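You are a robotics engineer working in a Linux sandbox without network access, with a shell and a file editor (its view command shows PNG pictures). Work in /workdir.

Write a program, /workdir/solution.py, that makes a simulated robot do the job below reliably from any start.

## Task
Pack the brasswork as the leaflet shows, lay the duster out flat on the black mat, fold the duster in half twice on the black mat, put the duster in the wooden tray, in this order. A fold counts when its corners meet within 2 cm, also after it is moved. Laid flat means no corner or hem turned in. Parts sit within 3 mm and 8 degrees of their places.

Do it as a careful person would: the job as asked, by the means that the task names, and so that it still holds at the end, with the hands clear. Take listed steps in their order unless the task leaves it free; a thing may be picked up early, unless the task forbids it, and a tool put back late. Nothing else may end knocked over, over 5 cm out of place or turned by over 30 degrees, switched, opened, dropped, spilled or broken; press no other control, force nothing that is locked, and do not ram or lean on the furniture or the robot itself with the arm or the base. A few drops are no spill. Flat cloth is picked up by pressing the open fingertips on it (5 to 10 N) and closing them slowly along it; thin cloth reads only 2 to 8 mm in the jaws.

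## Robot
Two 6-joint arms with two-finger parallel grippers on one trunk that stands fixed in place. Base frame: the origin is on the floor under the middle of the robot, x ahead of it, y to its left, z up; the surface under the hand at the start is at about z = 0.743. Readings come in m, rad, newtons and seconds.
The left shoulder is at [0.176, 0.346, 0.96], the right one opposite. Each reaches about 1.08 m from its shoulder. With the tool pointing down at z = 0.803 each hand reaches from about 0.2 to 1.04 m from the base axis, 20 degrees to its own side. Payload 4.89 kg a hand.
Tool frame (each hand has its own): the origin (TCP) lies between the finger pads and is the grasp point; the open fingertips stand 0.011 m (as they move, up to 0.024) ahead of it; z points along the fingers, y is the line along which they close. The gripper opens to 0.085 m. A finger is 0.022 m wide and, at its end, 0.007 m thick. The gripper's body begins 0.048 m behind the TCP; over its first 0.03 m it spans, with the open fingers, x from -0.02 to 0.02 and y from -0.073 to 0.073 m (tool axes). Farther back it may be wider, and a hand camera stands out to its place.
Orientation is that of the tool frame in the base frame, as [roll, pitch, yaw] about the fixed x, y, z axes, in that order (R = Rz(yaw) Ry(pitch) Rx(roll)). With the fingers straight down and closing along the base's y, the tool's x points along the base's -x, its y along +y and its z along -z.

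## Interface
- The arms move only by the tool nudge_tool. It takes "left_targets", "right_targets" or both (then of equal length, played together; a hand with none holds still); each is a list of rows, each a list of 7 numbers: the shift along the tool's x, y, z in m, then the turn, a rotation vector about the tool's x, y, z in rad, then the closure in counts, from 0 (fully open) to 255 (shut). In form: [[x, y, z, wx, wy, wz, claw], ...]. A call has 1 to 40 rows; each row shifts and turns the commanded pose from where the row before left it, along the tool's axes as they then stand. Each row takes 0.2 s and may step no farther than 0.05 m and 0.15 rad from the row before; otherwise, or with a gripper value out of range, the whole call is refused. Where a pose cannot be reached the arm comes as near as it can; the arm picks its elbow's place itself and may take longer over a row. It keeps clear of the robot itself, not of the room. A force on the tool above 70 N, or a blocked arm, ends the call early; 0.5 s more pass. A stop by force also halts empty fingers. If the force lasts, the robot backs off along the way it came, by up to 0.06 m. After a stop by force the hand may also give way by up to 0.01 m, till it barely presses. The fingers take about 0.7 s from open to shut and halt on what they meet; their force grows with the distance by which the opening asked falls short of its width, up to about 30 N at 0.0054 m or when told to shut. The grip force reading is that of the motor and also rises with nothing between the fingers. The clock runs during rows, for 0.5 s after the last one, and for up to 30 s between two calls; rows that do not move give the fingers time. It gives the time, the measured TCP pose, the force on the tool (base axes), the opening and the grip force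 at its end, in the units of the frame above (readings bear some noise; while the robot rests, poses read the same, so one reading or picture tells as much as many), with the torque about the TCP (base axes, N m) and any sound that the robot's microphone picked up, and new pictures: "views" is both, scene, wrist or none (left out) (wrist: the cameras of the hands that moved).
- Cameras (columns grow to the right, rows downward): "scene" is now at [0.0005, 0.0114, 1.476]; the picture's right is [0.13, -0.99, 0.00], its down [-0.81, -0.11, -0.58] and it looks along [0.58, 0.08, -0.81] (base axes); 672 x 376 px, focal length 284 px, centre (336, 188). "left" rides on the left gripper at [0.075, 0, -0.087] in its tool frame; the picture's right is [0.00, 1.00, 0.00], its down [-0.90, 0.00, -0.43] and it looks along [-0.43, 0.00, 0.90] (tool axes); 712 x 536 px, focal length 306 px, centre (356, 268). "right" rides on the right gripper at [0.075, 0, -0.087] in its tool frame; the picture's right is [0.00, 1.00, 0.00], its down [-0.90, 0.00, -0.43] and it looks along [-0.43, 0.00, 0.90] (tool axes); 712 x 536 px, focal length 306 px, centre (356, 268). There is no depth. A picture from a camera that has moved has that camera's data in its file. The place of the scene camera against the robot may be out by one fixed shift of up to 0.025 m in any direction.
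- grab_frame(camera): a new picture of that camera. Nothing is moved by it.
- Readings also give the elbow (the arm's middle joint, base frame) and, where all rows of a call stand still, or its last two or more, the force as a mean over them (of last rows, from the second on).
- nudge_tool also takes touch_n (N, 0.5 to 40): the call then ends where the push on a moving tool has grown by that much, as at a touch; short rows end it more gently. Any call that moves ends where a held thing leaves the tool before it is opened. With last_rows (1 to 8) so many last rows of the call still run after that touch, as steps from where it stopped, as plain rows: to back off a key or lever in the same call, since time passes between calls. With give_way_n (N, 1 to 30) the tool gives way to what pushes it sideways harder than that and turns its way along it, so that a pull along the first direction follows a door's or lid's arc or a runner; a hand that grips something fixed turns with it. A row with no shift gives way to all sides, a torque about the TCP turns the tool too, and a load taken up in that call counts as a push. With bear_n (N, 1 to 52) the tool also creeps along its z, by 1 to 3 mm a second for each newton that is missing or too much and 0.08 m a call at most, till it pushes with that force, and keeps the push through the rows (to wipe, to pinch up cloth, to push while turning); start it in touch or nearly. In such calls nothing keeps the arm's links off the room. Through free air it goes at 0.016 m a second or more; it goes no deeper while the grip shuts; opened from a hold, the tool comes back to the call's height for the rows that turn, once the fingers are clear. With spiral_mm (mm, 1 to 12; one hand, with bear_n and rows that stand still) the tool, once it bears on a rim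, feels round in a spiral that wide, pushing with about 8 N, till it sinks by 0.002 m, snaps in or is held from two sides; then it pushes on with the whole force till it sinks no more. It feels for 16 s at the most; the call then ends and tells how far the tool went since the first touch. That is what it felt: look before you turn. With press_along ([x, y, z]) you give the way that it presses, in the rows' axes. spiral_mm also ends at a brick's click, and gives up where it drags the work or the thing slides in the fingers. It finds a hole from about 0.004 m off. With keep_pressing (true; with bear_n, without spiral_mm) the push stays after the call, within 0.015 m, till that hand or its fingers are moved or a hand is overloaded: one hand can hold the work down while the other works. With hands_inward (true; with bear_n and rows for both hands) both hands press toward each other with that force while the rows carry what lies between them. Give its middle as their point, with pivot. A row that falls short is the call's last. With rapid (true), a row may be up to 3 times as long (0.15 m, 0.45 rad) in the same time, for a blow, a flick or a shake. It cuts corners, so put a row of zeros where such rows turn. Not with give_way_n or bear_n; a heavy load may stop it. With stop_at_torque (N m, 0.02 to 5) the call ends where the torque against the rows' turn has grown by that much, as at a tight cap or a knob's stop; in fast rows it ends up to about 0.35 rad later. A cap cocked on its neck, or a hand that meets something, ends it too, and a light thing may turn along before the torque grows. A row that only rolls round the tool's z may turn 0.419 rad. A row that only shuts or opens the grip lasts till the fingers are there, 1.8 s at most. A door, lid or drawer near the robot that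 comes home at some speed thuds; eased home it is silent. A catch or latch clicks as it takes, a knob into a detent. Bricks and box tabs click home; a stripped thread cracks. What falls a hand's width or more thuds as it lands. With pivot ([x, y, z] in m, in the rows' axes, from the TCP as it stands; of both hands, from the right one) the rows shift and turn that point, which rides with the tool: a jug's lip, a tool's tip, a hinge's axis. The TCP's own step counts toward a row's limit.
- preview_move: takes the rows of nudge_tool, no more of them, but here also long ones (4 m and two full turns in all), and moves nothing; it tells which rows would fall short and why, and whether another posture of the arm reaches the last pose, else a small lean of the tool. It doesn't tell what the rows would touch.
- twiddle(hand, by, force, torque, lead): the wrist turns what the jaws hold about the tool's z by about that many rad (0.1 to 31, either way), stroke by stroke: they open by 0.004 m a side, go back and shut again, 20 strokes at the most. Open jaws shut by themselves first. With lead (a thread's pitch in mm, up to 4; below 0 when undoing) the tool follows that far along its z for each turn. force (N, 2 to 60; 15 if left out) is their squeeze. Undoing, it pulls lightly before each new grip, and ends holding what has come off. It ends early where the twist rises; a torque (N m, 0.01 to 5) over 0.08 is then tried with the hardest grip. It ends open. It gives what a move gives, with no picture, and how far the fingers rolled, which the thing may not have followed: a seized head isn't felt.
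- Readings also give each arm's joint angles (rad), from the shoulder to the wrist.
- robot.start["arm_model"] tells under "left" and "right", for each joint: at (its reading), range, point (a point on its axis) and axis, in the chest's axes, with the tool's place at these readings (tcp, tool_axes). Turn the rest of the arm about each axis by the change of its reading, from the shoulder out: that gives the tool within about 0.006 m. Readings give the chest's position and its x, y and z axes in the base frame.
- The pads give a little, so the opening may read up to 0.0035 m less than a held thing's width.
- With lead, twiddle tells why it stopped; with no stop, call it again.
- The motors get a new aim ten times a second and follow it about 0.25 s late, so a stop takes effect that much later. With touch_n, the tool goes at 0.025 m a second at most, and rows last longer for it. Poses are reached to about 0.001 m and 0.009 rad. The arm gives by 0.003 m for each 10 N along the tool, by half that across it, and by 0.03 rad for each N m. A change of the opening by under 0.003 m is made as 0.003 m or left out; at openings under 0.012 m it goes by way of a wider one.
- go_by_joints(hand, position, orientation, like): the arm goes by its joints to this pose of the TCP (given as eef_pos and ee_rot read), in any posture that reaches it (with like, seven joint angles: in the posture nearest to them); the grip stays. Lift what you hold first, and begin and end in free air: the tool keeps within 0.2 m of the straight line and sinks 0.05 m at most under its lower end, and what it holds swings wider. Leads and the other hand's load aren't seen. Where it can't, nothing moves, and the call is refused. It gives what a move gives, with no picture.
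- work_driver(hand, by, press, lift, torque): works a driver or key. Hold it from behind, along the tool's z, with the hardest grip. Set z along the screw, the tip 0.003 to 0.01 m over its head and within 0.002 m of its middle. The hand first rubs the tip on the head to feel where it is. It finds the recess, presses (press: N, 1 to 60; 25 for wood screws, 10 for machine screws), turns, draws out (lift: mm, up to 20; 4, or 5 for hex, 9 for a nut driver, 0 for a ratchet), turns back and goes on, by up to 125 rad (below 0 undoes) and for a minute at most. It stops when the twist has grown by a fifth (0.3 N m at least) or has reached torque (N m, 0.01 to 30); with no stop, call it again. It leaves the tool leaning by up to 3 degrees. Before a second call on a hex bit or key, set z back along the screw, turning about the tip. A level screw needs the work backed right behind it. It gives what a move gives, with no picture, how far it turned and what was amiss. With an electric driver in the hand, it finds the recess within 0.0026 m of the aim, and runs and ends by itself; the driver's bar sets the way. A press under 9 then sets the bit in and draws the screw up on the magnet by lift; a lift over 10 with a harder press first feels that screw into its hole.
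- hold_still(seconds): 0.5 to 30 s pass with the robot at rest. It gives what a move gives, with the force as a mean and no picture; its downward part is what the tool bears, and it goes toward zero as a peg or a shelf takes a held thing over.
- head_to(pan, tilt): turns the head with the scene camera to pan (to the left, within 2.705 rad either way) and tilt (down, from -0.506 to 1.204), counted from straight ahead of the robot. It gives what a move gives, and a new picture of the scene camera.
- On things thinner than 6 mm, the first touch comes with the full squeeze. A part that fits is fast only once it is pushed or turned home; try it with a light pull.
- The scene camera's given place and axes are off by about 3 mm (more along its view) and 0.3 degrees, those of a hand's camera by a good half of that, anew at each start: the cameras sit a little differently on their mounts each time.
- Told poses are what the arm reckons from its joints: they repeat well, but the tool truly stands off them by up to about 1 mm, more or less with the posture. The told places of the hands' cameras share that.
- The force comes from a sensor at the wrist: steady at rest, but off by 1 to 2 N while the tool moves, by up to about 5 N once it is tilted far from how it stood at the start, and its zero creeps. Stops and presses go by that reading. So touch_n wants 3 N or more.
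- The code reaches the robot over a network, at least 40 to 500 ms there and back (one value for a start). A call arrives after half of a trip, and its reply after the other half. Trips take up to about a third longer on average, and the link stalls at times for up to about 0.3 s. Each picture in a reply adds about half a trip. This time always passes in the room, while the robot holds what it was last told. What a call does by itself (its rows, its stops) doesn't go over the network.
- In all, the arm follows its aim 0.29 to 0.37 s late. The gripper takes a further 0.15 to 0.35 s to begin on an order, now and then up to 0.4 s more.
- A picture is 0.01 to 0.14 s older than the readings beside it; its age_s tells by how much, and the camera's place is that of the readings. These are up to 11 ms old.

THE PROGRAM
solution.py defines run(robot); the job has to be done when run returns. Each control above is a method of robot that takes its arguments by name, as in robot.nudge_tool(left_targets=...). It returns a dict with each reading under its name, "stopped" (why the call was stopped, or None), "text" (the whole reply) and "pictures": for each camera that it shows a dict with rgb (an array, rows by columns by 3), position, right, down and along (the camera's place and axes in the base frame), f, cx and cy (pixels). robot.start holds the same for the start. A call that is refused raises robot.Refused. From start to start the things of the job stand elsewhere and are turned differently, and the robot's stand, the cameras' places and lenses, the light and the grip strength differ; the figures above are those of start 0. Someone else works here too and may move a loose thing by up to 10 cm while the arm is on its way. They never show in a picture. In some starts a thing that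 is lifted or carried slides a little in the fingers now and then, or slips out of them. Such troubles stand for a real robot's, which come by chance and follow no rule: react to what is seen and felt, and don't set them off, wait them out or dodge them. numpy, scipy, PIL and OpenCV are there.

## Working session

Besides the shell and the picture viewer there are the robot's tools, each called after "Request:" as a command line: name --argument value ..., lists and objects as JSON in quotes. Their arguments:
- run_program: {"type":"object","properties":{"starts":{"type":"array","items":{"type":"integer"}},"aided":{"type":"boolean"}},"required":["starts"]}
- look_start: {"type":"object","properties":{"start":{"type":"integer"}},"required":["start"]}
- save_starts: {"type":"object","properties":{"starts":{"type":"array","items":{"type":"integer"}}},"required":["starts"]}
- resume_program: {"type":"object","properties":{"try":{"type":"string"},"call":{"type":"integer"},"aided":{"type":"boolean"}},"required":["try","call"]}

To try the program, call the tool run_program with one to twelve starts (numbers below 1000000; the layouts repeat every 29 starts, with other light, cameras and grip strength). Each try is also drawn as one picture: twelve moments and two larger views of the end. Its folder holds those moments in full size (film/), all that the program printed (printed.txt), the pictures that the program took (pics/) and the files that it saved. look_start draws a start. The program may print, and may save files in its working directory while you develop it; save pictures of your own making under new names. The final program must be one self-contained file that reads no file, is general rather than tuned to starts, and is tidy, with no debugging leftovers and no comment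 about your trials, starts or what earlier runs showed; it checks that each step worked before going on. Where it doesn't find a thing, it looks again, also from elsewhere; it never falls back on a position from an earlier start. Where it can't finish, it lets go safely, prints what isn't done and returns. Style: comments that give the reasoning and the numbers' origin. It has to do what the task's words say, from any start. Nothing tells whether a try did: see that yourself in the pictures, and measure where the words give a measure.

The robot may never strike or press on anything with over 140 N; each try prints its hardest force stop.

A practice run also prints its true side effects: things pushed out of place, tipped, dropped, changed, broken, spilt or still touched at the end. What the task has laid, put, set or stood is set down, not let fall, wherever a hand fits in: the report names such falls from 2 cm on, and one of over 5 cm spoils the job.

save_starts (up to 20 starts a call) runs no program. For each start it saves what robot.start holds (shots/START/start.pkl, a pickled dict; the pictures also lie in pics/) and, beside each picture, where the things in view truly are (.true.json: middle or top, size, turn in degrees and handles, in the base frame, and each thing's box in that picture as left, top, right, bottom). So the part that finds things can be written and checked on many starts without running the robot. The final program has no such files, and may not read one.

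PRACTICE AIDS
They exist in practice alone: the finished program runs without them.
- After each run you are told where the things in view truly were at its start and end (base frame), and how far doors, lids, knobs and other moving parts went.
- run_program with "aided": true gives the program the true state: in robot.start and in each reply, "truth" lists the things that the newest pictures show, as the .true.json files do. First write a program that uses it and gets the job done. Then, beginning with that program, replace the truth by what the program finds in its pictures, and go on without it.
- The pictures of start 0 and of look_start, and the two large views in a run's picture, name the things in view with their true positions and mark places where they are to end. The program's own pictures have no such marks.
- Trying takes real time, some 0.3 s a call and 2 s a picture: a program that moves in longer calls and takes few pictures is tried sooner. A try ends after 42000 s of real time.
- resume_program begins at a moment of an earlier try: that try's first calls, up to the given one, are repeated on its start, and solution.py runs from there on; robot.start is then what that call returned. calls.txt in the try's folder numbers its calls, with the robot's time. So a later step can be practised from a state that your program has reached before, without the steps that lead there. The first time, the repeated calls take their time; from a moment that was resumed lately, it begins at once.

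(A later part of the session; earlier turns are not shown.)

```bash
cd /workdir; sed -n 10,20p /tmp/src_028/f_duster.py; grep -n "def iron" -A48 /tmp/src_028/f_duster.py; grep -n "def stance" -A42 /tmp/src_028/f_duster.py; grep -n "def put_in_tray" -A32 /tmp/src_028/f_duster.py; cat dev/it.py; python dev/it.py runs/028_*
```

```text
# The left, near, far and right edge, each by its ends for the left hand and for the right.
EDGES = [[NEAR_LEFT, FAR_LEFT], [NEAR_LEFT, NEAR_RIGHT], [FAR_LEFT, FAR_RIGHT], [NEAR_RIGHT, FAR_RIGHT]]
P = dict(release=(0.035, 0.045), arc=(0.085, 0.11), short=((0.008, 0.001), (0.003, 0.003)), carry=0.085, high=0.006, tab=(0.035, 0.043, 0.065), force={1: 12, 2: 12, 4: 14},
         along=(0.07, 0.06), right=0.018, eased={1: 0.013, 2: 0.023}, drag=4, stagger=0.007, stroke=3,
         pin=(0.085, 0.115), strokes=[((0.08, 0.075), (0.07, 0.008)), ((0.063, 0.082), (0.018, 0.012))])


@dataclass
class Hold:
    """A hand's hold on an edge: one finger pins the cloth, and the other sweeps the edge up to it."""
    hand: str
177:    def iron(self, corner, yaw, strokes, layers):
178-        """The right hand holds the folded duster down, and the left one strokes it toward its open edge.
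179-        That draws the top layer taut, and slides over it once it is. Places count from the near left corner."""
180-        def place(forward, inside):
181-            return corner + turned([forward, -inside], yaw)
182-        track = [place(*point) for stroke in strokes for point in stroke]
183-        poses = self.stance({LEFT: track, RIGHT: [place(*P['pin'])] * len(track)}, layers)
184-        if poses:
185-            self.arms.move({hand: [(at(own[0][0], OVER_Z), own[0][1])] for hand, own in poses.items()})
186-            self.press({RIGHT: poses[RIGHT][:1]}, 15, keep_pressing=True)
187-            for first in range(0, len(track), 2):
188-                self.press({LEFT: poses[LEFT][first:first + 2]}, P['stroke'], 0.008, height=MAT_Z + 0.07)
189-                self.lift([LEFT], MAT_Z + 0.07)
190-                self.note(Hold(LEFT, 0, 0, 0), 'stroke')
191-            self.lift(poses)
192-
193-    def next_leg(self, outline, goal):
194-        """Where the duster goes next, and its leading corners (for the left hand and for the right).
195-        Cloth slides off the tray's rim but crumples against it. So it goes straight to the left
196-        till it is past the tray, then forward between the tray and the leaflet."""
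197-        tray_back, tray_side = self.tray.foot[:2] + turned(SQUARE * TRAY_HALF, self.tray.yaw).max(0)
198-        lane = max(tray_side + 0.005 + SIDE / 2, self.mat.foot[1] - 0.11)
199-        if outline.corners[NEAR_RIGHT, 1] < tray_side - 0.015:
200-            near = outline.corners[EDGES[1], 0]
201-            return np.array([np.clip(tray_back + 0.03, near.mean(), near.max()) + SIDE / 2, lane]), EDGES[0]
202-        if outline.centre[0] > goal[0] + 0.05:
203-            return np.array([goal[0], max(lane, min(outline.centre[1], goal[1]))]), EDGES[1]
204-        return goal, max(EDGES, key=lambda edge: DIAGONALS[edge].sum(0) @ (goal - outline.centre))
205-
206-    def tow(self, outline, goal, edge):
207-        """Draws the duster toward goal by this edge, for as far as the fingers can go at once.
208-        Returns where its middle should then be."""
209-        shares = np.linspace(0, 1, 41)
210-        length = np.linalg.norm(goal - outline.centre) + abs(outline.yaw) * SIDE / 2
211-
212-        def way(point):  # it is turned square over the first two thirds of the way
213-            offset = np.exp(-1j * outline.yaw * np.minimum(1.5 * shares, 1)) * complex(*(point - outline.centre))
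214-            return outline.centre + np.outer(shares, goal - outline.centre) + np.c_[offset.real, offset.imag]
215-
216-        def free(hand, track):
217-            # A pressing finger jams against the mat's 3 mm edge, so one that starts beside it stays there.
218-            beside = beyond(self.mat, MAT_HALF, track)
219-            return (((beside[0] < -0.008) | (beside > 0.02)) & (beyond(self.tray, TRAY_HALF, track) > 0.03)
220-                    & (np.linalg.norm(track - ARM_AXIS[hand], axis=1) < 1.02))
221-        start, end = outline.corners[edge]
222-        outward = unit(start + end - 2 * outline.centre)
223-        spots = [(along, abs(inset - 0.025), outline.edge(start + along / SIDE * (end - start), outward) - inset * outward)
224-                 for along, inset in product(np.arange(0.025, SIDE - 0.02, 0.015), (0.014, 0.028))]
225-        choices = {LEFT: [], RIGHT: []}
139:    def stance(self, tracks, layers):
140-        """Poses of shut fingertips along {hand: points} that the arms can follow, or None."""
141-        arms = self.arms
142-        aside = {hand: self.parked(hand) for hand in (LEFT, RIGHT) if hand not in tracks}
143-        if aside:
144-            arms.withdraw(aside, CLEAR_Z)
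145-        for poses in self.leanings(tracks, MAT_Z + layers * LAYER)[:24:3]:
146-            if arms.can({hand: [(at(own[0][0], OVER_Z), own[0][1]), *own, (at(own[-1][0], OVER_Z), None)]
147-                         for hand, own in poses.items()}):
148-                arms.claw.update({hand: closure(0.012) for hand in tracks})  # shut tips would pinch a pleat
149-                return poses
150-        return None
151-
152-    def press(self, poses, force, step=0.02, height=OVER_Z, **options):
153-        """Comes down from this height on the first of {hand: poses} and bears on the cloth through the others."""
154-        arms = self.arms
155-        over = {hand: [(at(own[0][0], height), own[0][1]), (own[0][0] + 0.008 * UP, None)] for hand, own in poses.items()}
156-        # The last millimetres slowly: the arm's mass makes a hard knock of a quick touch.
157-        if arms.move(over) or arms.move({hand: own[:1] for hand, own in poses.items()}, step=0.002):
158-            return
159-        bear = dict(bear_n=force, press_along=arms.downward(next(iter(poses))))
160-        arms.send({hand: [STILL + [arms.claw[hand]]] * 3 for hand in poses}, **bear, **options)
161-        rest = {hand: [(at(position, arms.position(hand)[2]), None) for position, _ in own[1:]] for hand, own in poses.items()}
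162-        if all(rest.values()):
163-            arms.move(rest, step=step, **bear)
164-
165-    def lift(self, hands, height=OVER_Z):
166-        self.arms.move({hand: [(at(self.arms.position(hand), height), None)] for hand in hands}, step=0.03)
167-
168-    def slide(self, tracks, layers=1, force=PRESS_N, step=0.02):
169-        """Presses each hand's fingertips on the cloth and draws them along {hand: points}.
170-        Returns False if the arms can't get there."""
171-        poses = self.stance(tracks, layers)
172-        if poses:
173-            self.press(poses, force, step)
174-            self.lift(poses)
175-        return poses is not None
176-
177-    def iron(self, corner, yaw, strokes, layers):
178-        """The right hand holds the folded duster down, and the left one strokes it toward its open edge.
179-        That draws the top layer taut, and slides over it once it is. Places count from the near left corner."""
180-        def place(forward, inside):
181-            return corner + turned([forward, -inside], yaw)
508:    def put_in_tray(self, outline):
509-        for _ in range(3):
510-            self.find_tray()
511-            self.stow(outline)
512-            outline = self.see(self.tray.foot[:2], 0.14)
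513-            if beyond(self.tray, TRAY_HALF, outline.centre) < -0.04:
514-                break
515-        else:
516-            raise Trouble("the duster is not in the tray")
517-        for slides_left in (2, 1, 0):
518-            # Seen from above, what lies on the rim seems to stand out a little.
519-            if beyond(self.tray, TRAY_HALF, outline.points).max() < 0.0:
520-                break
521-            if not slides_left:
522-                raise Trouble("the duster hangs over the tray's rim")
523-            way = self.tray.foot[:2] - outline.centre  # on the smooth wood it slides as a whole
524-            self.slide({RIGHT: [outline.centre + way / 2, outline.centre + 1.5 * way]}, 5, step=0.01)
525-            outline = self.see(self.tray.foot[:2], 0.14)
526-        corner, outward = outline.corners[NEAR_LEFT], turned(unit(DIAGONALS[NEAR_LEFT]), outline.yaw)
527-        top, stack = self.corners(corner, outward, 5)
528-        if P.get('tray'):
529-            self.iron(corner, outline.yaw, P['strokes'][-1:], 5)
530-            top, stack = self.corners(corner, outward, 5)
531-        self.judge("in the tray", top, stack)
532-
533-    def stow(self, outline):
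534-        """Draws the folded duster by its thick edge over the rim and lays it in the middle of the tray."""
535-        arms = self.arms
536-        tab = P['tab'][2]
537-        middle = outline.corners[[NEAR_RIGHT, FAR_RIGHT]].mean(0)
538-        inward = unit(outline.centre - middle)
539-        hold = Hold(RIGHT, outline.edge(middle, -inward) + tab * inward, inward, 0.0)
540-        arms.withdraw({LEFT: self.parked(LEFT)}, CLEAR_Z)
import sys,re,numpy as np
g=lambda l:np.array([eval(x) for x in re.findall(r'\[[-\d,]+\]',l)])
f=lambda v:'('+','.join('%d'%x for x in v)+')'
def mx(C): return np.linalg.norm(C[:,None]-C[None],axis=2).max()
for D in sys.argv[1:]:
    L=open(D+'/log.txt').read().split('\n'); print(D[9:],L[0])
    if 'FOLD1' not in L: continue
    i=L.index('FOLD1'); B=g([l for l in L[:i] if l.startswith('DUSTER')][-1]); out=['c2-c1'+f(B[2]-B[1])]
    for l in L[i+1:]:
        if l.startswith('FOLD2'): out.append('\n    TRAY')
        if l.startswith('DUSTER ') and l.split()[1][0]!='[':
            C=g(l); w=l.split(); tag=w[3][:3] if w[1]=='note' else 'C'
            out.append(tag+''.join(f((C[k]-C[0])[:3 if k==1 else 2]) for k in (1,2,3))+('=%.0f'%mx(C) if tag in 'C rel' else ''))
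        if l.startswith('SLIDE'): out.append('drag')
        if l.startswith('IRONED'): out.append(re.sub(r"[' ]|, 0\.\d+\]",'',l[7:]))
        if l.startswith(('TAKE F','FOLD F','STOW F')) or 'limit' in l: out.append('!'+(l[:10] if 'limit' not in l else re.search(r'#\d+',l).group(0)+re.search(r'at \d+ N',l).group(0)))
    print('   ',' '.join(out))
start203 layout 0 A 0
    c2-c1(-8,7,2) rel(9,-13,13)(4,0)(2,-3)=20 str(6,21,13)(-1,13)(2,1) str(3,22,12)(-2,13)(2,2) {l:[-0.01,0.57,r:[0.25,-0.5} C(3,21,12)(-2,13)(2,2)=24 drag C(1,17,12)(-2,13)(2,2)=21 
    TRAY C(8,13,12)(2,10)(4,-3)=19 str(4,14,12)(0,9)(5,-3) {l:[-0.48,0.3,r:[0.51,0.23} C(3,14,12)(0,9)(4,-2)=19
start206 layout 3 A 0
    c2-c1(-6,6,1) rel(11,-11,11)(2,-5)(5,-1)=19 str(3,-6,10)(0,-1)(5,-1) str(26,-11,8)(1,1)(5,0) {l:[0.05,0.56,r:[-0.48,-0.3} C(26,-11,9)(1,1)(5,0)=30 str(26,-11,9)(1,1)(5,0) {l:[0.07,0.58,r:[-0.48,-0.3} C(26,-11,9)(1,1)(5,0)=30 drag C(-2,5,8)(-23,13)(-5,6)=26 
    TRAY C(-15,-20,8)(-20,2)(-1,-9)=26 str(-18,-15,7)(-16,1)(1,-10) {l:[-0.49,0.28,r:[0.54,0.14} C(-18,-15,7)(-17,2)(1,-9)=24
start208 layout 5 A 1
    c2-c1(-6,3,1) rel(4,-15,13)(1,-5)(6,-5)=20 str(6,-15,12)(0,-5)(6,-5) str(1,-9,8)(0,-4)(6,-5) {l:[-0.03,0.56,r:[-0.26,-0.5} C(0,-9,9)(0,-4)(6,-5)=13 str(0,-9,9)(0,-4)(6,-5) {l:[-0.01,0.59,r:[-0.44,-0.36} C(0,-9,9)(0,-4)(6,-5)=13 drag C(3,4,8)(2,5)(6,-5)=11 
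    TRAY C(0,-21,8)(1,-8)(2,-18)=22 str(0,-21,8)(1,-8)(2,-18) {l:[0.29,0.51,r:[-0.55,-0.18} C(0,-21,8)(1,-8)(2,-18)=22
start214 layout 11 A 1
    c2-c1(-7,6,0) rel(11,-12,12)(1,-4)(0,-1)=20 str(3,-14,10)(-2,-5)(0,-1) str(17,-1,8)(-1,3)(-1,-6) {l:[-0.21,0.53,r:[-0.28,-0.49} C(16,-1,8)(-1,3)(-1,-5)=18 str(16,-1,8)(-1,3)(-1,-5) {l:[0.05,0.58,r:[-0.45,-0.34} C(16,-1,8)(-1,3)(-1,-5)=18 drag C(-4,4,8)(-17,5)(-6,-5)=18 
    TRAY C(-1,2,8)(-11,12)(-2,0)=17 str(9,4,6)(-11,13)(-2,-1) {l:[-0.49,0.28,r:[0.53,0.19} C(8,4,6)(-11,13)(-2,-1)=21
start217 layout 14 A 0
    c2-c1(-7,5,2) rel(2,-12,14)(-4,-2)(4,-5)=19 str(1,-10,10)(-6,-2)(4,-5) str(-12,-10,8)(-10,2)(4,-6) {l:[0.22,0.52,r:[0.02,-0.56} C(-12,-11,8)(-10,2)(4,-6)=18 str(-18,-2,6)(-11,2)(4,-6) {l:[0.0,0.56,r:[-0.41,-0.38} C(-18,-4,4)(-11,2)(4,-6)=22 drag C(-9,6,7)(-2,11)(12,3)=22 
    TRAY !#184at 82 N !TAKE False !STOW False drag C(-12,-8,7)(-4,10)(9,0)=23 str(-18,-10,4)(-4,10)(10,0) {l:[-0.48,0.29,r:[0.49,0.28} C(-17,-10,4)(-4,10)(9,1)=28
start218 layout 15 A 2
    c2-c1(-15,10,1) rel(21,1,16)(6,9)(9,1)=26 !#134at 76 N str(35,22,11)(6,15)(9,1) str(61,39,10)(30,42)(29,21) {l:[-0.01,0.56,r:[0.2,-0.53} C(61,40,9)(29,42)(28,21)=73 str(63,36,3)(29,39)(30,24) {l:[-0.31,0.31,r:[0.31,-0.31} C(63,36,4)(29,39)(30,24)=73 drag C(29,49,4)(-7,36)(6,25)=57 drag C(20,48,5)(-8,37)(4,22)=52 
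    TRAY C(6,44,4)(-15,38)(1,19)=45 str(27,29,6)(-1,32)(11,13) {l:[-0.37,0.23,r:[0.39,0.18} C(27,29,5)(-1,32)(11,13)=40
start219 layout 16 A 2
    c2-c1(-8,6,1) rel(16,-15,14)(7,-4)(7,-3)=26 !#124at 83 N !#125at 76 N !#126at 78 N str(16,-15,14)(7,-4)(7,-3) !#129at 95 N str(16,-15,14)(7,-4)(7,-3) {l:[-0.31,0.37,r:[-0.36,-0.44} C(16,-15,14)(7,-4)(7,-3)=26 str(51,27,5)(30,32)(14,9) {l:[-0.36,0.24,r:[0.27,-0.34} C(50,27,5)(30,32)(14,9)=57 drag C(50,27,6)(30,32)(14,9)=57 drag C(49,26,8)(28,32)(13,8)=56 
    TRAY drag C(30,36,5)(14,32)(8,7)=47 str(30,9,0)(14,9)(11,2) {l:[-0.36,0.24,r:[0.41,0.14} C(31,9,0)(14,9)(11,2)=32
start220 layout 17 A 0
    c2-c1(-5,5,1) rel(2,-16,8)(0,-4)(3,-3)=18 str(0,20,7)(1,10)(3,0) str(-5,18,5)(-1,11)(4,0) {l:[-0.03,0.56,r:[0.22,-0.51} C(-4,17,6)(-1,11)(3,1)=18 drag C(-5,11,6)(-3,9)(3,0)=14 
    TRAY C(3,11,7)(0,14)(6,2)=14 str(4,13,6)(-2,12)(5,1) {l:[-0.5,0.26,r:[0.5,0.26} C(4,14,6)(-2,12)(5,1)=16
start222 layout 19 A 1
    c2-c1(-2,8,1) rel(3,-17,18)(1,-3)(9,-1)=25 str(0,-18,16)(0,-2)(9,-1) str(-5,-14,10)(-2,-3)(9,-1) {l:[0.03,0.57,r:[-0.45,-0.34} C(-5,-14,10)(-1,-3)(9,-1)=21 str(-5,-14,10)(-1,-3)(9,-1) {l:[0.05,0.58,r:[-0.45,-0.33} C(-5,-14,10)(-1,-3)(9,-1)=21 drag C(-4,1,9)(1,7)(9,0)=15 drag C(-2,8,9)(1,13)(9,0)=16 
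    TRAY C(-1,-5,8)(3,10)(9,-3)=16 str(10,4,7)(3,12)(10,-3) {l:[-0.32,0.46,r:[0.54,0.16} C(8,4,7)(3,12)(10,-3)=17
start224 layout 21 A 2
    c2-c1(0,6,2) rel(0,-12,11)(0,-4)(1,-5)=16 !#120at 79 N str(32,20,4)(8,12)(3,-2) str(85,31,0)(35,31)(11,9) {l:[0.08,0.56,r:[-0.04,-0.56} C(84,31,0)(35,31)(11,9)=90 str(98,37,0)(48,35)(23,20) {l:[0.12,0.55,r:[-0.04,-0.56} C(98,37,0)(47,35)(23,20)=105 drag C(101,60,0)(51,60)(21,30)=117 
    TRAY drag C(12,70,1)(0,58)(-4,16)=71 str(41,47,0)(27,43)(6,14) {l:[-0.35,0.25,r:[0.41,0.15} C(41,47,0)(28,43)(6,14)=62
start229 layout 26 A 1
    c2-c1(-7,-5,2) rel(11,-12,12)(5,10)(-6,-11)=24 str(10,-10,8)(4,10)(-6,-11) str(12,-2,7)(3,10)(-6,-11) {l:[0.26,0.5,r:[-0.37,-0.43} C(10,-2,7)(3,10)(-6,-11)=23 str(11,21,5)(1,13)(-7,-11) {l:[0.29,0.48,r:[-0.37,-0.42} C(11,21,5)(1,13)(-7,-11)=37 drag C(2,10,6)(1,13)(-6,-11)=25 
    TRAY C(-1,-3,6)(0,13)(-6,-16)=30 str(-2,-2,6)(-1,15)(-7,-16) {l:[-0.46,0.32,r:[0.51,0.23} C(-4,-4,6)(-1,15)(-7,-15)=31
start231 layout 28 A 2
    c2-c1(-1,6,2) rel(4,-13,13)(3,-6)(4,-2)=19 !#119at 77 N !#120at 75 N !#121at 79 N str(4,-13,13)(3,-6)(4,-2) !#124at 84 N str(4,-13,13)(3,-6)(4,-2) {l:[-0.22,0.53,r:[-0.18,-0.46} C(4,-13,13)(3,-6)(4,-2)=19 str(31,27,4)(13,22)(9,11) {l:[-0.38,0.21,r:[0.29,-0.33} C(32,30,4)(13,22)(9,11)=44 drag C(16,37,0)(9,21)(9,12)=40 drag C(15,35,0)(9,21)(9,12)=38 
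    TRAY C(10,36,0)(8,27)(4,4)=37 str(32,17,0)(21,18)(6,1) {l:[-0.36,0.24,r:[0.4,0.16} C(32,18,0)(21,19)(6,2)=37
```

```bash
cd /workdir; cat dev/pk.py; for n in 160 171 148 156 150 173; do grep -E "note r (shut|lifted)" runs/026_start$n/log.txt | tail -2 | cut -c1-120; done
```

```text
import sys,pickle,numpy as np
from PIL import Image, ImageDraw
out=sys.argv[1]; cols=int(sys.argv[2]); sc=float(sys.argv[3]); crop=eval(sys.argv[4]); fs=sys.argv[5:]
ims=[]
for f in fs:
    d=pickle.load(open(f,'rb')); i=Image.fromarray(d['pic']['rgb']).rotate(180)
    if crop: i=i.crop(crop)
    i=i.resize((int(i.size[0]*sc),int(i.size[1]*sc)),Image.LANCZOS); ImageDraw.Draw(i).text((3,3),f[9:],fill=(255,0,255)); ims.append(i)
w,h=ims[0].size
M=Image.new('RGB',(w*cols,h*((len(ims)+cols-1)//cols)))
for k,i in enumerate(ims): M.paste(i,(w*(k%cols),h*(k//cols)))
M.save(out)
DUSTER note r shut v25 [391,242,744] [409,255,765] [394,272,746] [395,244,745] top 0.779 open 0.24 MISS 03:5 12:30 01:31
DUSTER note r lifted v26 [396,142,744] [416,152,764] [400,169,750] [401,142,746] top 0.855 open 0.2 MISS 03:5 12:27 01:3
DUSTER note r shut v24 [291,240,744] [305,245,752] [292,242,747] [296,242,745] top 0.783 open 0.22 MISS 03:5 12:14 01:17
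DUSTER note r lifted v25 [298,143,744] [310,147,752] [297,144,747] [301,144,745] top 0.83 open 0.19 MISS 03:3 12:14 01:1
DUSTER note r shut v24 [443,144,744] [455,146,759] [443,161,745] [450,148,745] top 0.785 open 0.23 MISS 03:8 12:24 01:19
DUSTER note r lifted v25 [451,39,744] [459,33,758] [451,51,747] [458,38,746] top 0.862 open 0.19 MISS 03:7 12:23 01:17 2
DUSTER note r shut v23 [443,197,744] [441,204,752] [436,211,745] [452,198,745] top 0.788 open 0.23 MISS 03:9 12:11 01:11
DUSTER note r lifted v24 [459,93,744] [459,91,748] [456,102,745] [471,87,746] top 0.868 open 0.18 MISS 03:14 12:12 01:4 
DUSTER note r shut v24 [442,247,744] [453,256,752] [441,255,747] [448,252,745] top 0.785 open 0.23 MISS 03:8 12:13 01:16
DUSTER note r lifted v25 [445,166,744] [453,162,752] [442,164,747] [450,166,746] top 0.826 open 0.22 MISS 03:5 12:12 01:
DUSTER note r shut v23 [393,196,744] [392,182,757] [393,199,748] [398,195,746] top 0.784 open 0.23 MISS 03:5 12:19 01:19
DUSTER note r lifted v24 [400,126,744] [402,103,757] [403,120,749] [408,117,746] top 0.824 open 0.22 MISS 03:12 12:19 01
```

```bash
cd /workdir; r=runs/026_start; python dev/pk.py dev/m.png 4 1.3 "(216,60,496,330)" ${r}160/v25.pkl ${r}160/v26.pkl ${r}171/v24.pkl ${r}171/v25.pkl ${r}148/v24.pkl ${r}148/v25.pkl ${r}156/v23.pkl ${r}156/v24.pkl ${r}150/v24.pkl ${r}150/v25.pkl ${r}173/v23.pkl ${r}173/v24.pkl
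```

```text
(no output)
```

View /workdir/dev/m.png

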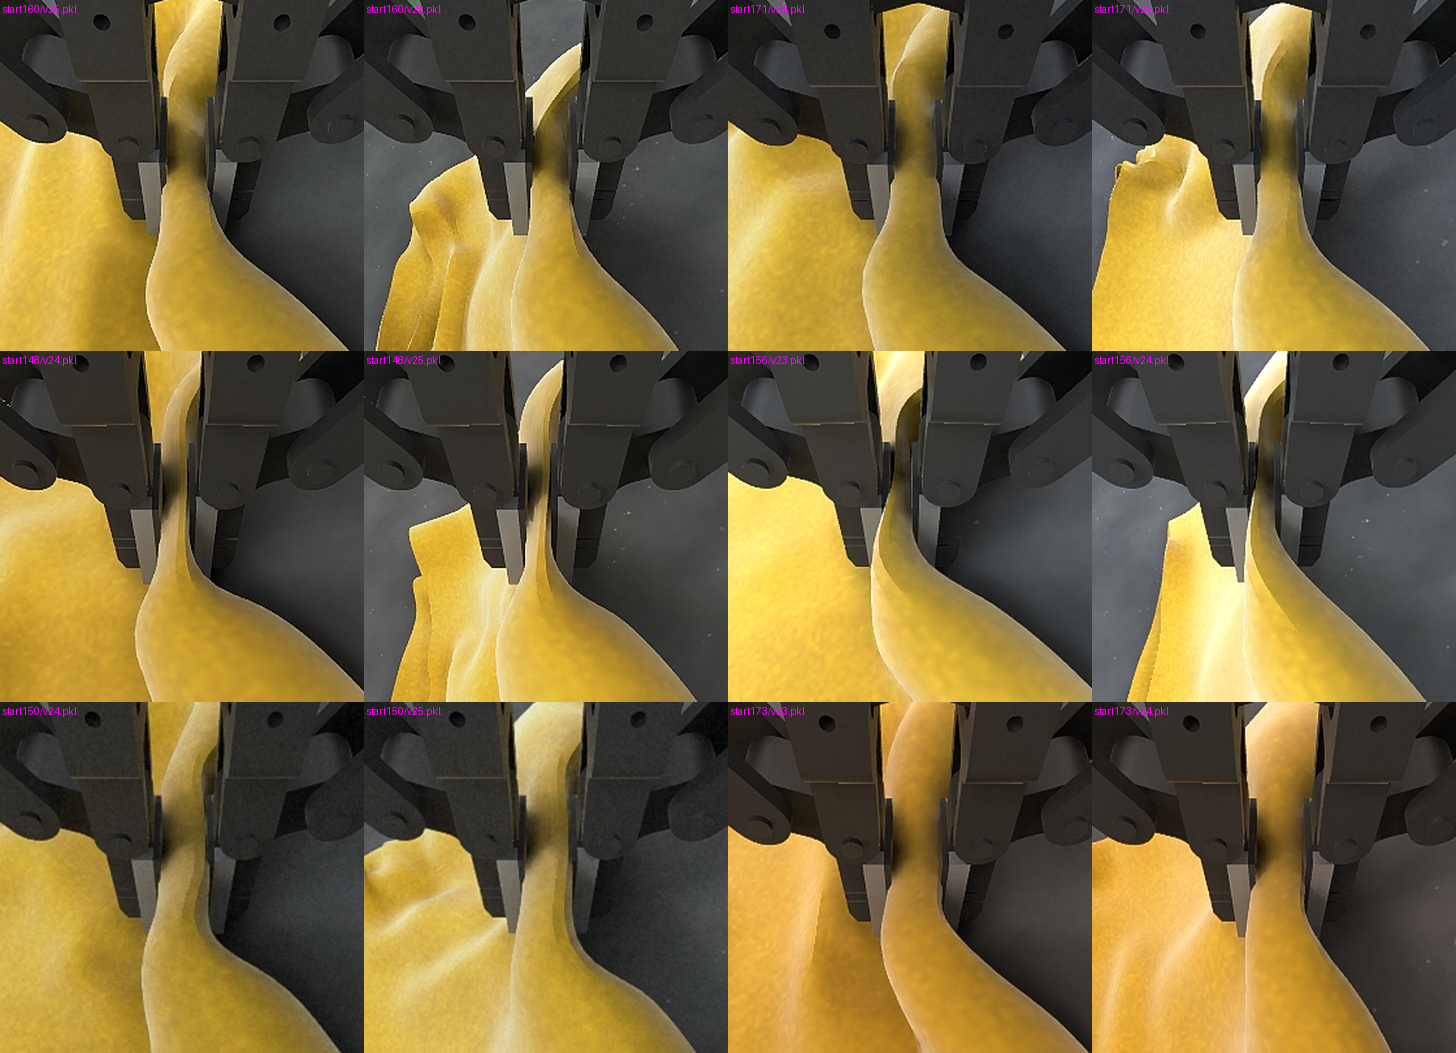

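```bash
cd /workdir; for r in 019_start0 020_start1 023_start71 024_start88 025_start120 026_start145; do echo == $r; grep -E "^P = |^         (along|pin|right|eased)|^V[A-Z]* = |^PLAN|^VAR" -A1 runs/$r/solution.py | cut -c1-330; done; for r in runs/023_* runs/024_* runs/025_* runs/026_*; do echo -n "${r:5} $(head -1 $r/log.txt | cut -c1-60) ; "; done
```

```text
== 019_start0
VALVE = Kind("safety valve", [
    piece(COPPER, RING, (1, 18.6), (7.5, 18.6)), piece(COPPER, RING, (7.5, 10), (39, 9.3)),
--
P = dict(lean=0.0, release=0.035, arc=0.085, short=0.008, carry=0.085, high=0.006, tab=(0.037, 0.045, 0.065), force=14, iron=7, aside=0.0, slidegap=0.012, way=(0.7, 0.7), far=0.07)

== 020_start1
VALVE = Kind("safety valve", [
    piece(COPPER, RING, (1, 18.6), (7.5, 18.6)), piece(COPPER, RING, (7.5, 10), (39, 9.3)),
--
P = dict(lean=0.0, release=0.035, arc=0.085, short=0.003, carry=0.085, high=0.006, tab=(0.035, 0.043, 0.055), force=12, iron=7, aside=0.0, slidegap=0.012, along=(0.06, 0.06))

== 023_start71
VALVE = Kind("safety valve", [
    piece(COPPER, RING, (1, 18.6), (7.5, 18.6)), piece(COPPER, RING, (7.5, 10), (39, 9.3)),
--
P = dict(release=0.035, arc=0.085, short=(0.003, 0.0), carry=0.11, high=0.006, tab=(0.035, 0.043, 0.055), force=12, iron=7, slidegap=0.012, along=(0.07, 0.06),
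         right=0.018, eased={1: 0.013, 2: 0.025, 4: 0.016}, extra={1: 0, 2: 0.001, 4: 0}, drag=4, inset=0.028)

== 024_start88
VALVE = Kind("safety valve", [
    piece(COPPER, RING, (1, 18.6), (7.5, 18.6)), piece(COPPER, RING, (7.5, 10), (39, 9.3)),
--
P = dict(release=0.035, arc=0.085, short=(0.003, 0.004), carry=0.11, high=0.006, tab=(0.035, 0.043, 0.05), force=12, iron=7, slidegap=0.012, along=(0.07, 0.06),
         right=0.018, eased={1: 0.013, 2: 0.025, 4: 0.025}, extra={1: 0, 2: 0.001, 4: 0.001}, drag=4, inset=0.028,
         twist=False, stretch=0.0, endrows=8, stowalong=0.08, arc2=0.085)
== 025_start120
VALVE = Kind("safety valve", [
    piece(COPPER, RING, (1, 18.6), (7.5, 18.6)), piece(COPPER, RING, (7.5, 10), (39, 9.3)),
--
P = dict(release=0.035, arc=0.085, short=(0.003, 0.004), carry=0.11, high=0.006, tab=(0.035, 0.043, 0.055), force=12, iron=7, slidegap=0.012, along=(0.07, 0.06),
         right=0.018, eased={1: 0.013, 2: 0.017, 4: 0.013}, extra={1: 0, 2: 0.0, 4: 0.0}, drag=4, inset=0.028,
         twist=False, stretch=0.0, endrows=8, cap=0.25, arc2=0.11)
== 026_start145
VALVE = Kind("safety valve", [
    piece(COPPER, RING, (1, 18.6), (7.5, 18.6)), piece(COPPER, RING, (7.5, 10), (39, 9.3)),
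--
P = dict(release=(0.035, 0.035), arc=(0.085, 0.11), short=(0.003, -0.001), carry=0.085, high=0.006, tab=(0.035, 0.043, 0.065), force={1: 12, 2: 12, 4: 14},
         iron=7, slidegap=0.012, along=(0.07, 0.06), right=0.018, eased={1: 0.013, 2: 0.017}, drag=4, inset=0.028, stagger=0.007)
023_start70 layout 12 V 0 ; 023_start71 layout 13 V 1 ; 023_start72 layout 14 V 2 ; 023_start73 layout 15 V 0 ; 023_start74 layout 16 V 1 ; 023_start75 layout 17 V 2 ; 023_start76 layout 18 V 0 ; 023_start77 layout 19 V 1 ; 023_start78 layout 20 V 2 ; 023_start79 layout 21 V 0 ; 023_start80 layout 22 V 1 ; 023_start81 layout 23 V 2 ; 024_start108 layout 21 V 1 S 0 ; 024_start110 layout 23 V 3 S 2 ; 024_start111 layout 24 V 0 S 0 ; 024_start113 layout 26 V 2 S 2 ; 024_start78 layout 20 V 0 S 2 ; 024_start87 layout 0 V 0 S 0 ; 024_start88 layout 1 V 1 S 1 ; 024_start89 layout 2 V 2 S 2 ; 024_start90 layout 3 V 3 S 0 ; 024_start93 layout 6 V 2 S 0 ; 024_start94 layout 7 V 3 S 1 ; 024_start96 layout 9 V 1 S 0 ; 025_start116 layout 0 V 0 S 0 ; 025_start117 layout 1 V 1 S 0 ; 025_start118 layout 2 V 2 S 0 ; 025_start120 layout 4 V 0 S 1 ; 025_start121 layout 5 V 1 S 1 ; 025_start124 layout 8 V 2 S 1 ; 025_start126 layout 10 V 0 S 2 ; 025_start127 layout 11 V 1 S 2 ; 025_start128 layout 12 V 2 S 2 ; 025_start129 layout 13 V 0 S 3 ; 025_start130 layout 14 V 1 S 3 ; 025_start137 layout 21 V 2 S 3 ; 026_start145 layout 0 A 0 B 0 ; 026_start148 layout 3 A 1 B 0 ; 026_start150 layout 5 A 0 B 1 ; 026_start154 layout 9 A 1 B 1 ; 026_start156 layout 11 A 0 B 0 ; 026_start160 layout 15 A 1 B 0 ; 026_start164 layout 19 A 0 B 1 ; 026_start165 layout 20 A 1 B 1 ; 026_start167 layout 22 A 0 B 0 ; 026_start168 layout 23 A 1 B 0 ; 026_start171 layout 26 A 0 B 1 ; 026_start173 layout 28 A 1 B 1 ; 
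```

```bash
cd /workdir; cat > dev/tips.py <<'EOF'
import sys,re,numpy as np
g=lambda l:np.array([eval(x) for x in re.findall(r'\[[-\d,]+\]',l)])
v=lambda l:[np.array(x.split(),float) for x in re.findall(r'\[(.*?)\]',l)]
f=lambda v:'('+','.join('%d'%x for x in v)+')'
R={}
for D in sys.argv[1:]:
    L=open(D+'/log.txt').read().split('\n')
    for k,l in enumerate(L):
        if l.startswith('TIPS') and L[k+1].startswith('DUSTER'):
            near,top,stack=v(l); C=g(L[k+1]); tag=L[k+1].split()[2]
            t,u={'c3':(3,0),'one':(2,1),'mat':(1,0),'tray':(1,0)}[tag]
            if np.linalg.norm(C[t]-C[u])>35: continue
            R.setdefault(tag,[]).append(np.r_[top-C[t,:2],near-C[u,:2],C[t,2]-C[u,2]])
            if tag=='mat': print(D[9:],'err top',f(top-C[t,:2]),'under',f(near-C[u,:2]),'true',''.join(f(C[i]-C[0]) for i in (1,2,3)),'stack',f(stack-C[0,:2]))
for k,r in R.items(): r=np.array(r); print(k,len(r),'mean',r.mean(0).round(1),'median',np.median(r,0),'sd',r.std(0).round(1))
EOF
python dev/tips.py runs/026_* runs/027_* runs/028_*
```

```text
start175 err top (1,-1) under (0,3) true (12,23,10)(0,17,2)(3,4,1) stack (-1,18)
start175 err top (-3,1) under (0,3) true (-2,11,10)(-3,14,3)(1,1,1) stack (-4,15)
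start176 err top (-2,1) under (0,3) true (11,17,9)(5,17,3)(6,4,1) stack (4,16)
start176 err top (0,-1) under (0,3) true (-5,9,8)(3,16,3)(5,3,1) stack (2,16)
start178 err top (-4,0) under (0,3) true (6,27,0)(-3,19,0)(5,1,1) stack (-6,19)
start178 err top (-1,0) under (0,3) true (-5,13,3)(-10,6,2)(1,-5,1) stack (-6,13)
start180 err top (-1,-1) under (0,0) true (5,17,5)(-4,11,1)(1,-5,2) stack (-5,12)
start180 err top (-2,0) under (0,0) true (1,12,6)(-6,9,2)(1,-4,2) stack (-6,11)
start181 err top (-4,-5) under (-1,1) true (0,-7,11)(2,8,4)(7,-2,2) stack (1,6)
start181 err top (0,-2) under (-1,1) true (4,8,11)(8,21,4)(10,8,1) stack (6,20)
start182 err top (-1,-1) under (2,2) true (8,10,7)(-4,20,4)(6,7,0) stack (-4,20)
start183 err top (-4,2) under (-2,3) true (-2,-6,7)(-4,3,2)(11,-1,2) stack (-5,5)
start183 err top (-5,3) under (-2,3) true (2,7,8)(-3,9,3)(11,-1,2) stack (-3,10)
start184 err top (-3,-6) under (1,3) true (18,9,12)(-4,0,3)(5,2,1) stack (-5,1)
start184 err top (1,-1) under (1,3) true (0,10,8)(-14,3,3)(0,3,2) stack (-15,3)
start186 err top (0,-1) under (-2,1) true (26,9,8)(0,7,3)(9,5,2) stack (-1,8)
start186 err top (-1,3) under (-2,1) true (-4,3,5)(-17,3,2)(-3,2,2) stack (-17,4)
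start187 err top (-2,1) under (1,0) true (-5,-8,8)(-5,4,3)(8,-3,2) stack (-6,5)
start187 err top (-3,2) under (1,0) true (3,6,9)(3,17,0)(10,0,2) stack (1,18)
start197 err top (-1,0) under (0,0) true (11,5,7)(-1,2,3)(7,-4,2) stack (-2,3)
start197 err top (-5,0) under (0,0) true (0,5,7)(-4,3,2)(7,-4,2) stack (-5,4)
start198 err top (0,-2) under (-5,0) true (7,16,10)(2,8,3)(5,-3,1) stack (7,14)
start198 err top (0,-2) under (-5,0) true (-1,12,9)(-5,3,3)(5,-3,1) stack (-1,10)
start203 err top (1,-1) under (0,3) true (3,21,12)(-2,13,1)(2,2,1) stack (-3,15)
start203 err top (-4,-2) under (0,3) true (1,17,12)(-2,13,1)(2,2,1) stack (-3,15)
start206 err top (1,-1) under (1,3) true (26,-11,9)(1,1,3)(5,0,2) stack (-1,1)
start206 err top (2,-2) under (1,3) true (26,-11,9)(1,1,3)(5,0,2) stack (-1,1)
start206 err top (0,-1) under (1,3) true (-2,5,8)(-23,13,-1)(-5,6,1) stack (-24,15)
start208 err top (-2,1) under (1,2) true (0,-9,9)(0,-4,3)(6,-5,2) stack (-1,3)
start208 err top (-1,1) under (1,2) true (0,-9,9)(0,-4,3)(6,-5,2) stack (-1,3)
start208 err top (-1,2) under (1,2) true (3,4,8)(2,5,4)(6,-5,2) stack (2,6)
start214 err top (2,-1) under (1,1) true (16,-1,8)(-1,3,4)(-1,-5,2) stack (-1,3)
start214 err top (3,0) under (1,1) true (16,-1,8)(-1,3,4)(-1,-5,2) stack (-1,3)
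start214 err top (2,0) under (1,1) true (-4,4,8)(-17,5,2)(-6,-5,0) stack (-17,7)
start217 err top (1,0) under (-6,3) true (-12,-11,8)(-10,2,3)(4,-6,2) stack (-10,4)
start217 err top (-1,1) under (-6,3) true (-18,-4,4)(-11,2,2)(4,-6,2) stack (-18,-3)
start217 err top (1,1) under (-6,3) true (-9,6,7)(-2,11,2)(12,3,2) stack (-2,12)
start219 err top (-5,-7) under (0,0) true (16,-15,14)(7,-4,5)(7,-3,2) stack (-1,1)
start220 err top (-1,-1) under (-2,-1) true (-4,17,6)(-1,11,3)(3,1,1) stack (-5,16)
start220 err top (-1,0) under (-2,-1) true (-5,11,6)(-3,9,3)(3,0,2) stack (-6,10)
start222 err top (2,-1) under (-1,0) true (-5,-14,10)(-1,-3,5)(9,-1,2) stack (-2,1)
start222 err top (2,-1) under (-1,0) true (-5,-14,10)(-1,-3,5)(9,-1,2) stack (-2,1)
start222 err top (1,-1) under (-1,0) true (-4,1,9)(1,7,3)(9,0,2) stack (1,9)
start222 err top (0,-2) under (-1,0) true (-2,8,9)(1,13,6)(9,0,2) stack (2,12)
start229 err top (1,-4) under (-1,0) true (10,-2,7)(3,10,2)(-6,-11,2) stack (3,9)
start229 err top (1,-2) under (-1,0) true (11,21,5)(1,13,0)(-7,-11,2) stack (0,12)
start229 err top (-2,2) under (-1,0) true (2,10,6)(1,13,1)(-6,-11,2) stack (1,11)
start231 err top (0,-2) under (0,1) true (4,-13,13)(3,-6,9)(4,-2,2) stack (-1,2)
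one 28 mean [-0.2 -0.8 -1.1  0.8  1.6] median [ 0.  -0.5 -1.   1.   2. ] sd [1.1 1.2 1.7 1.2 1. ]
c3 48 mean [-0.8  1.2 -0.1  0.2  3.4] median [-0.5  1.   0.   0.   3. ] sd [1.6 2.1 1.4 1.2 1.4]
mat 48 mean [-0.8 -0.6 -0.7  1.4  8.2] median [-1. -1.  0.  1.  8.] sd [2.1 2.  2.  1.4 2.5]
tray 29 mean [-2.3 -2.9 -5.1  8.4  7.2] median [ 0. -1. -2. 10.  7.] sd [ 9.5 10.9  8.   7.4  2.3]
```

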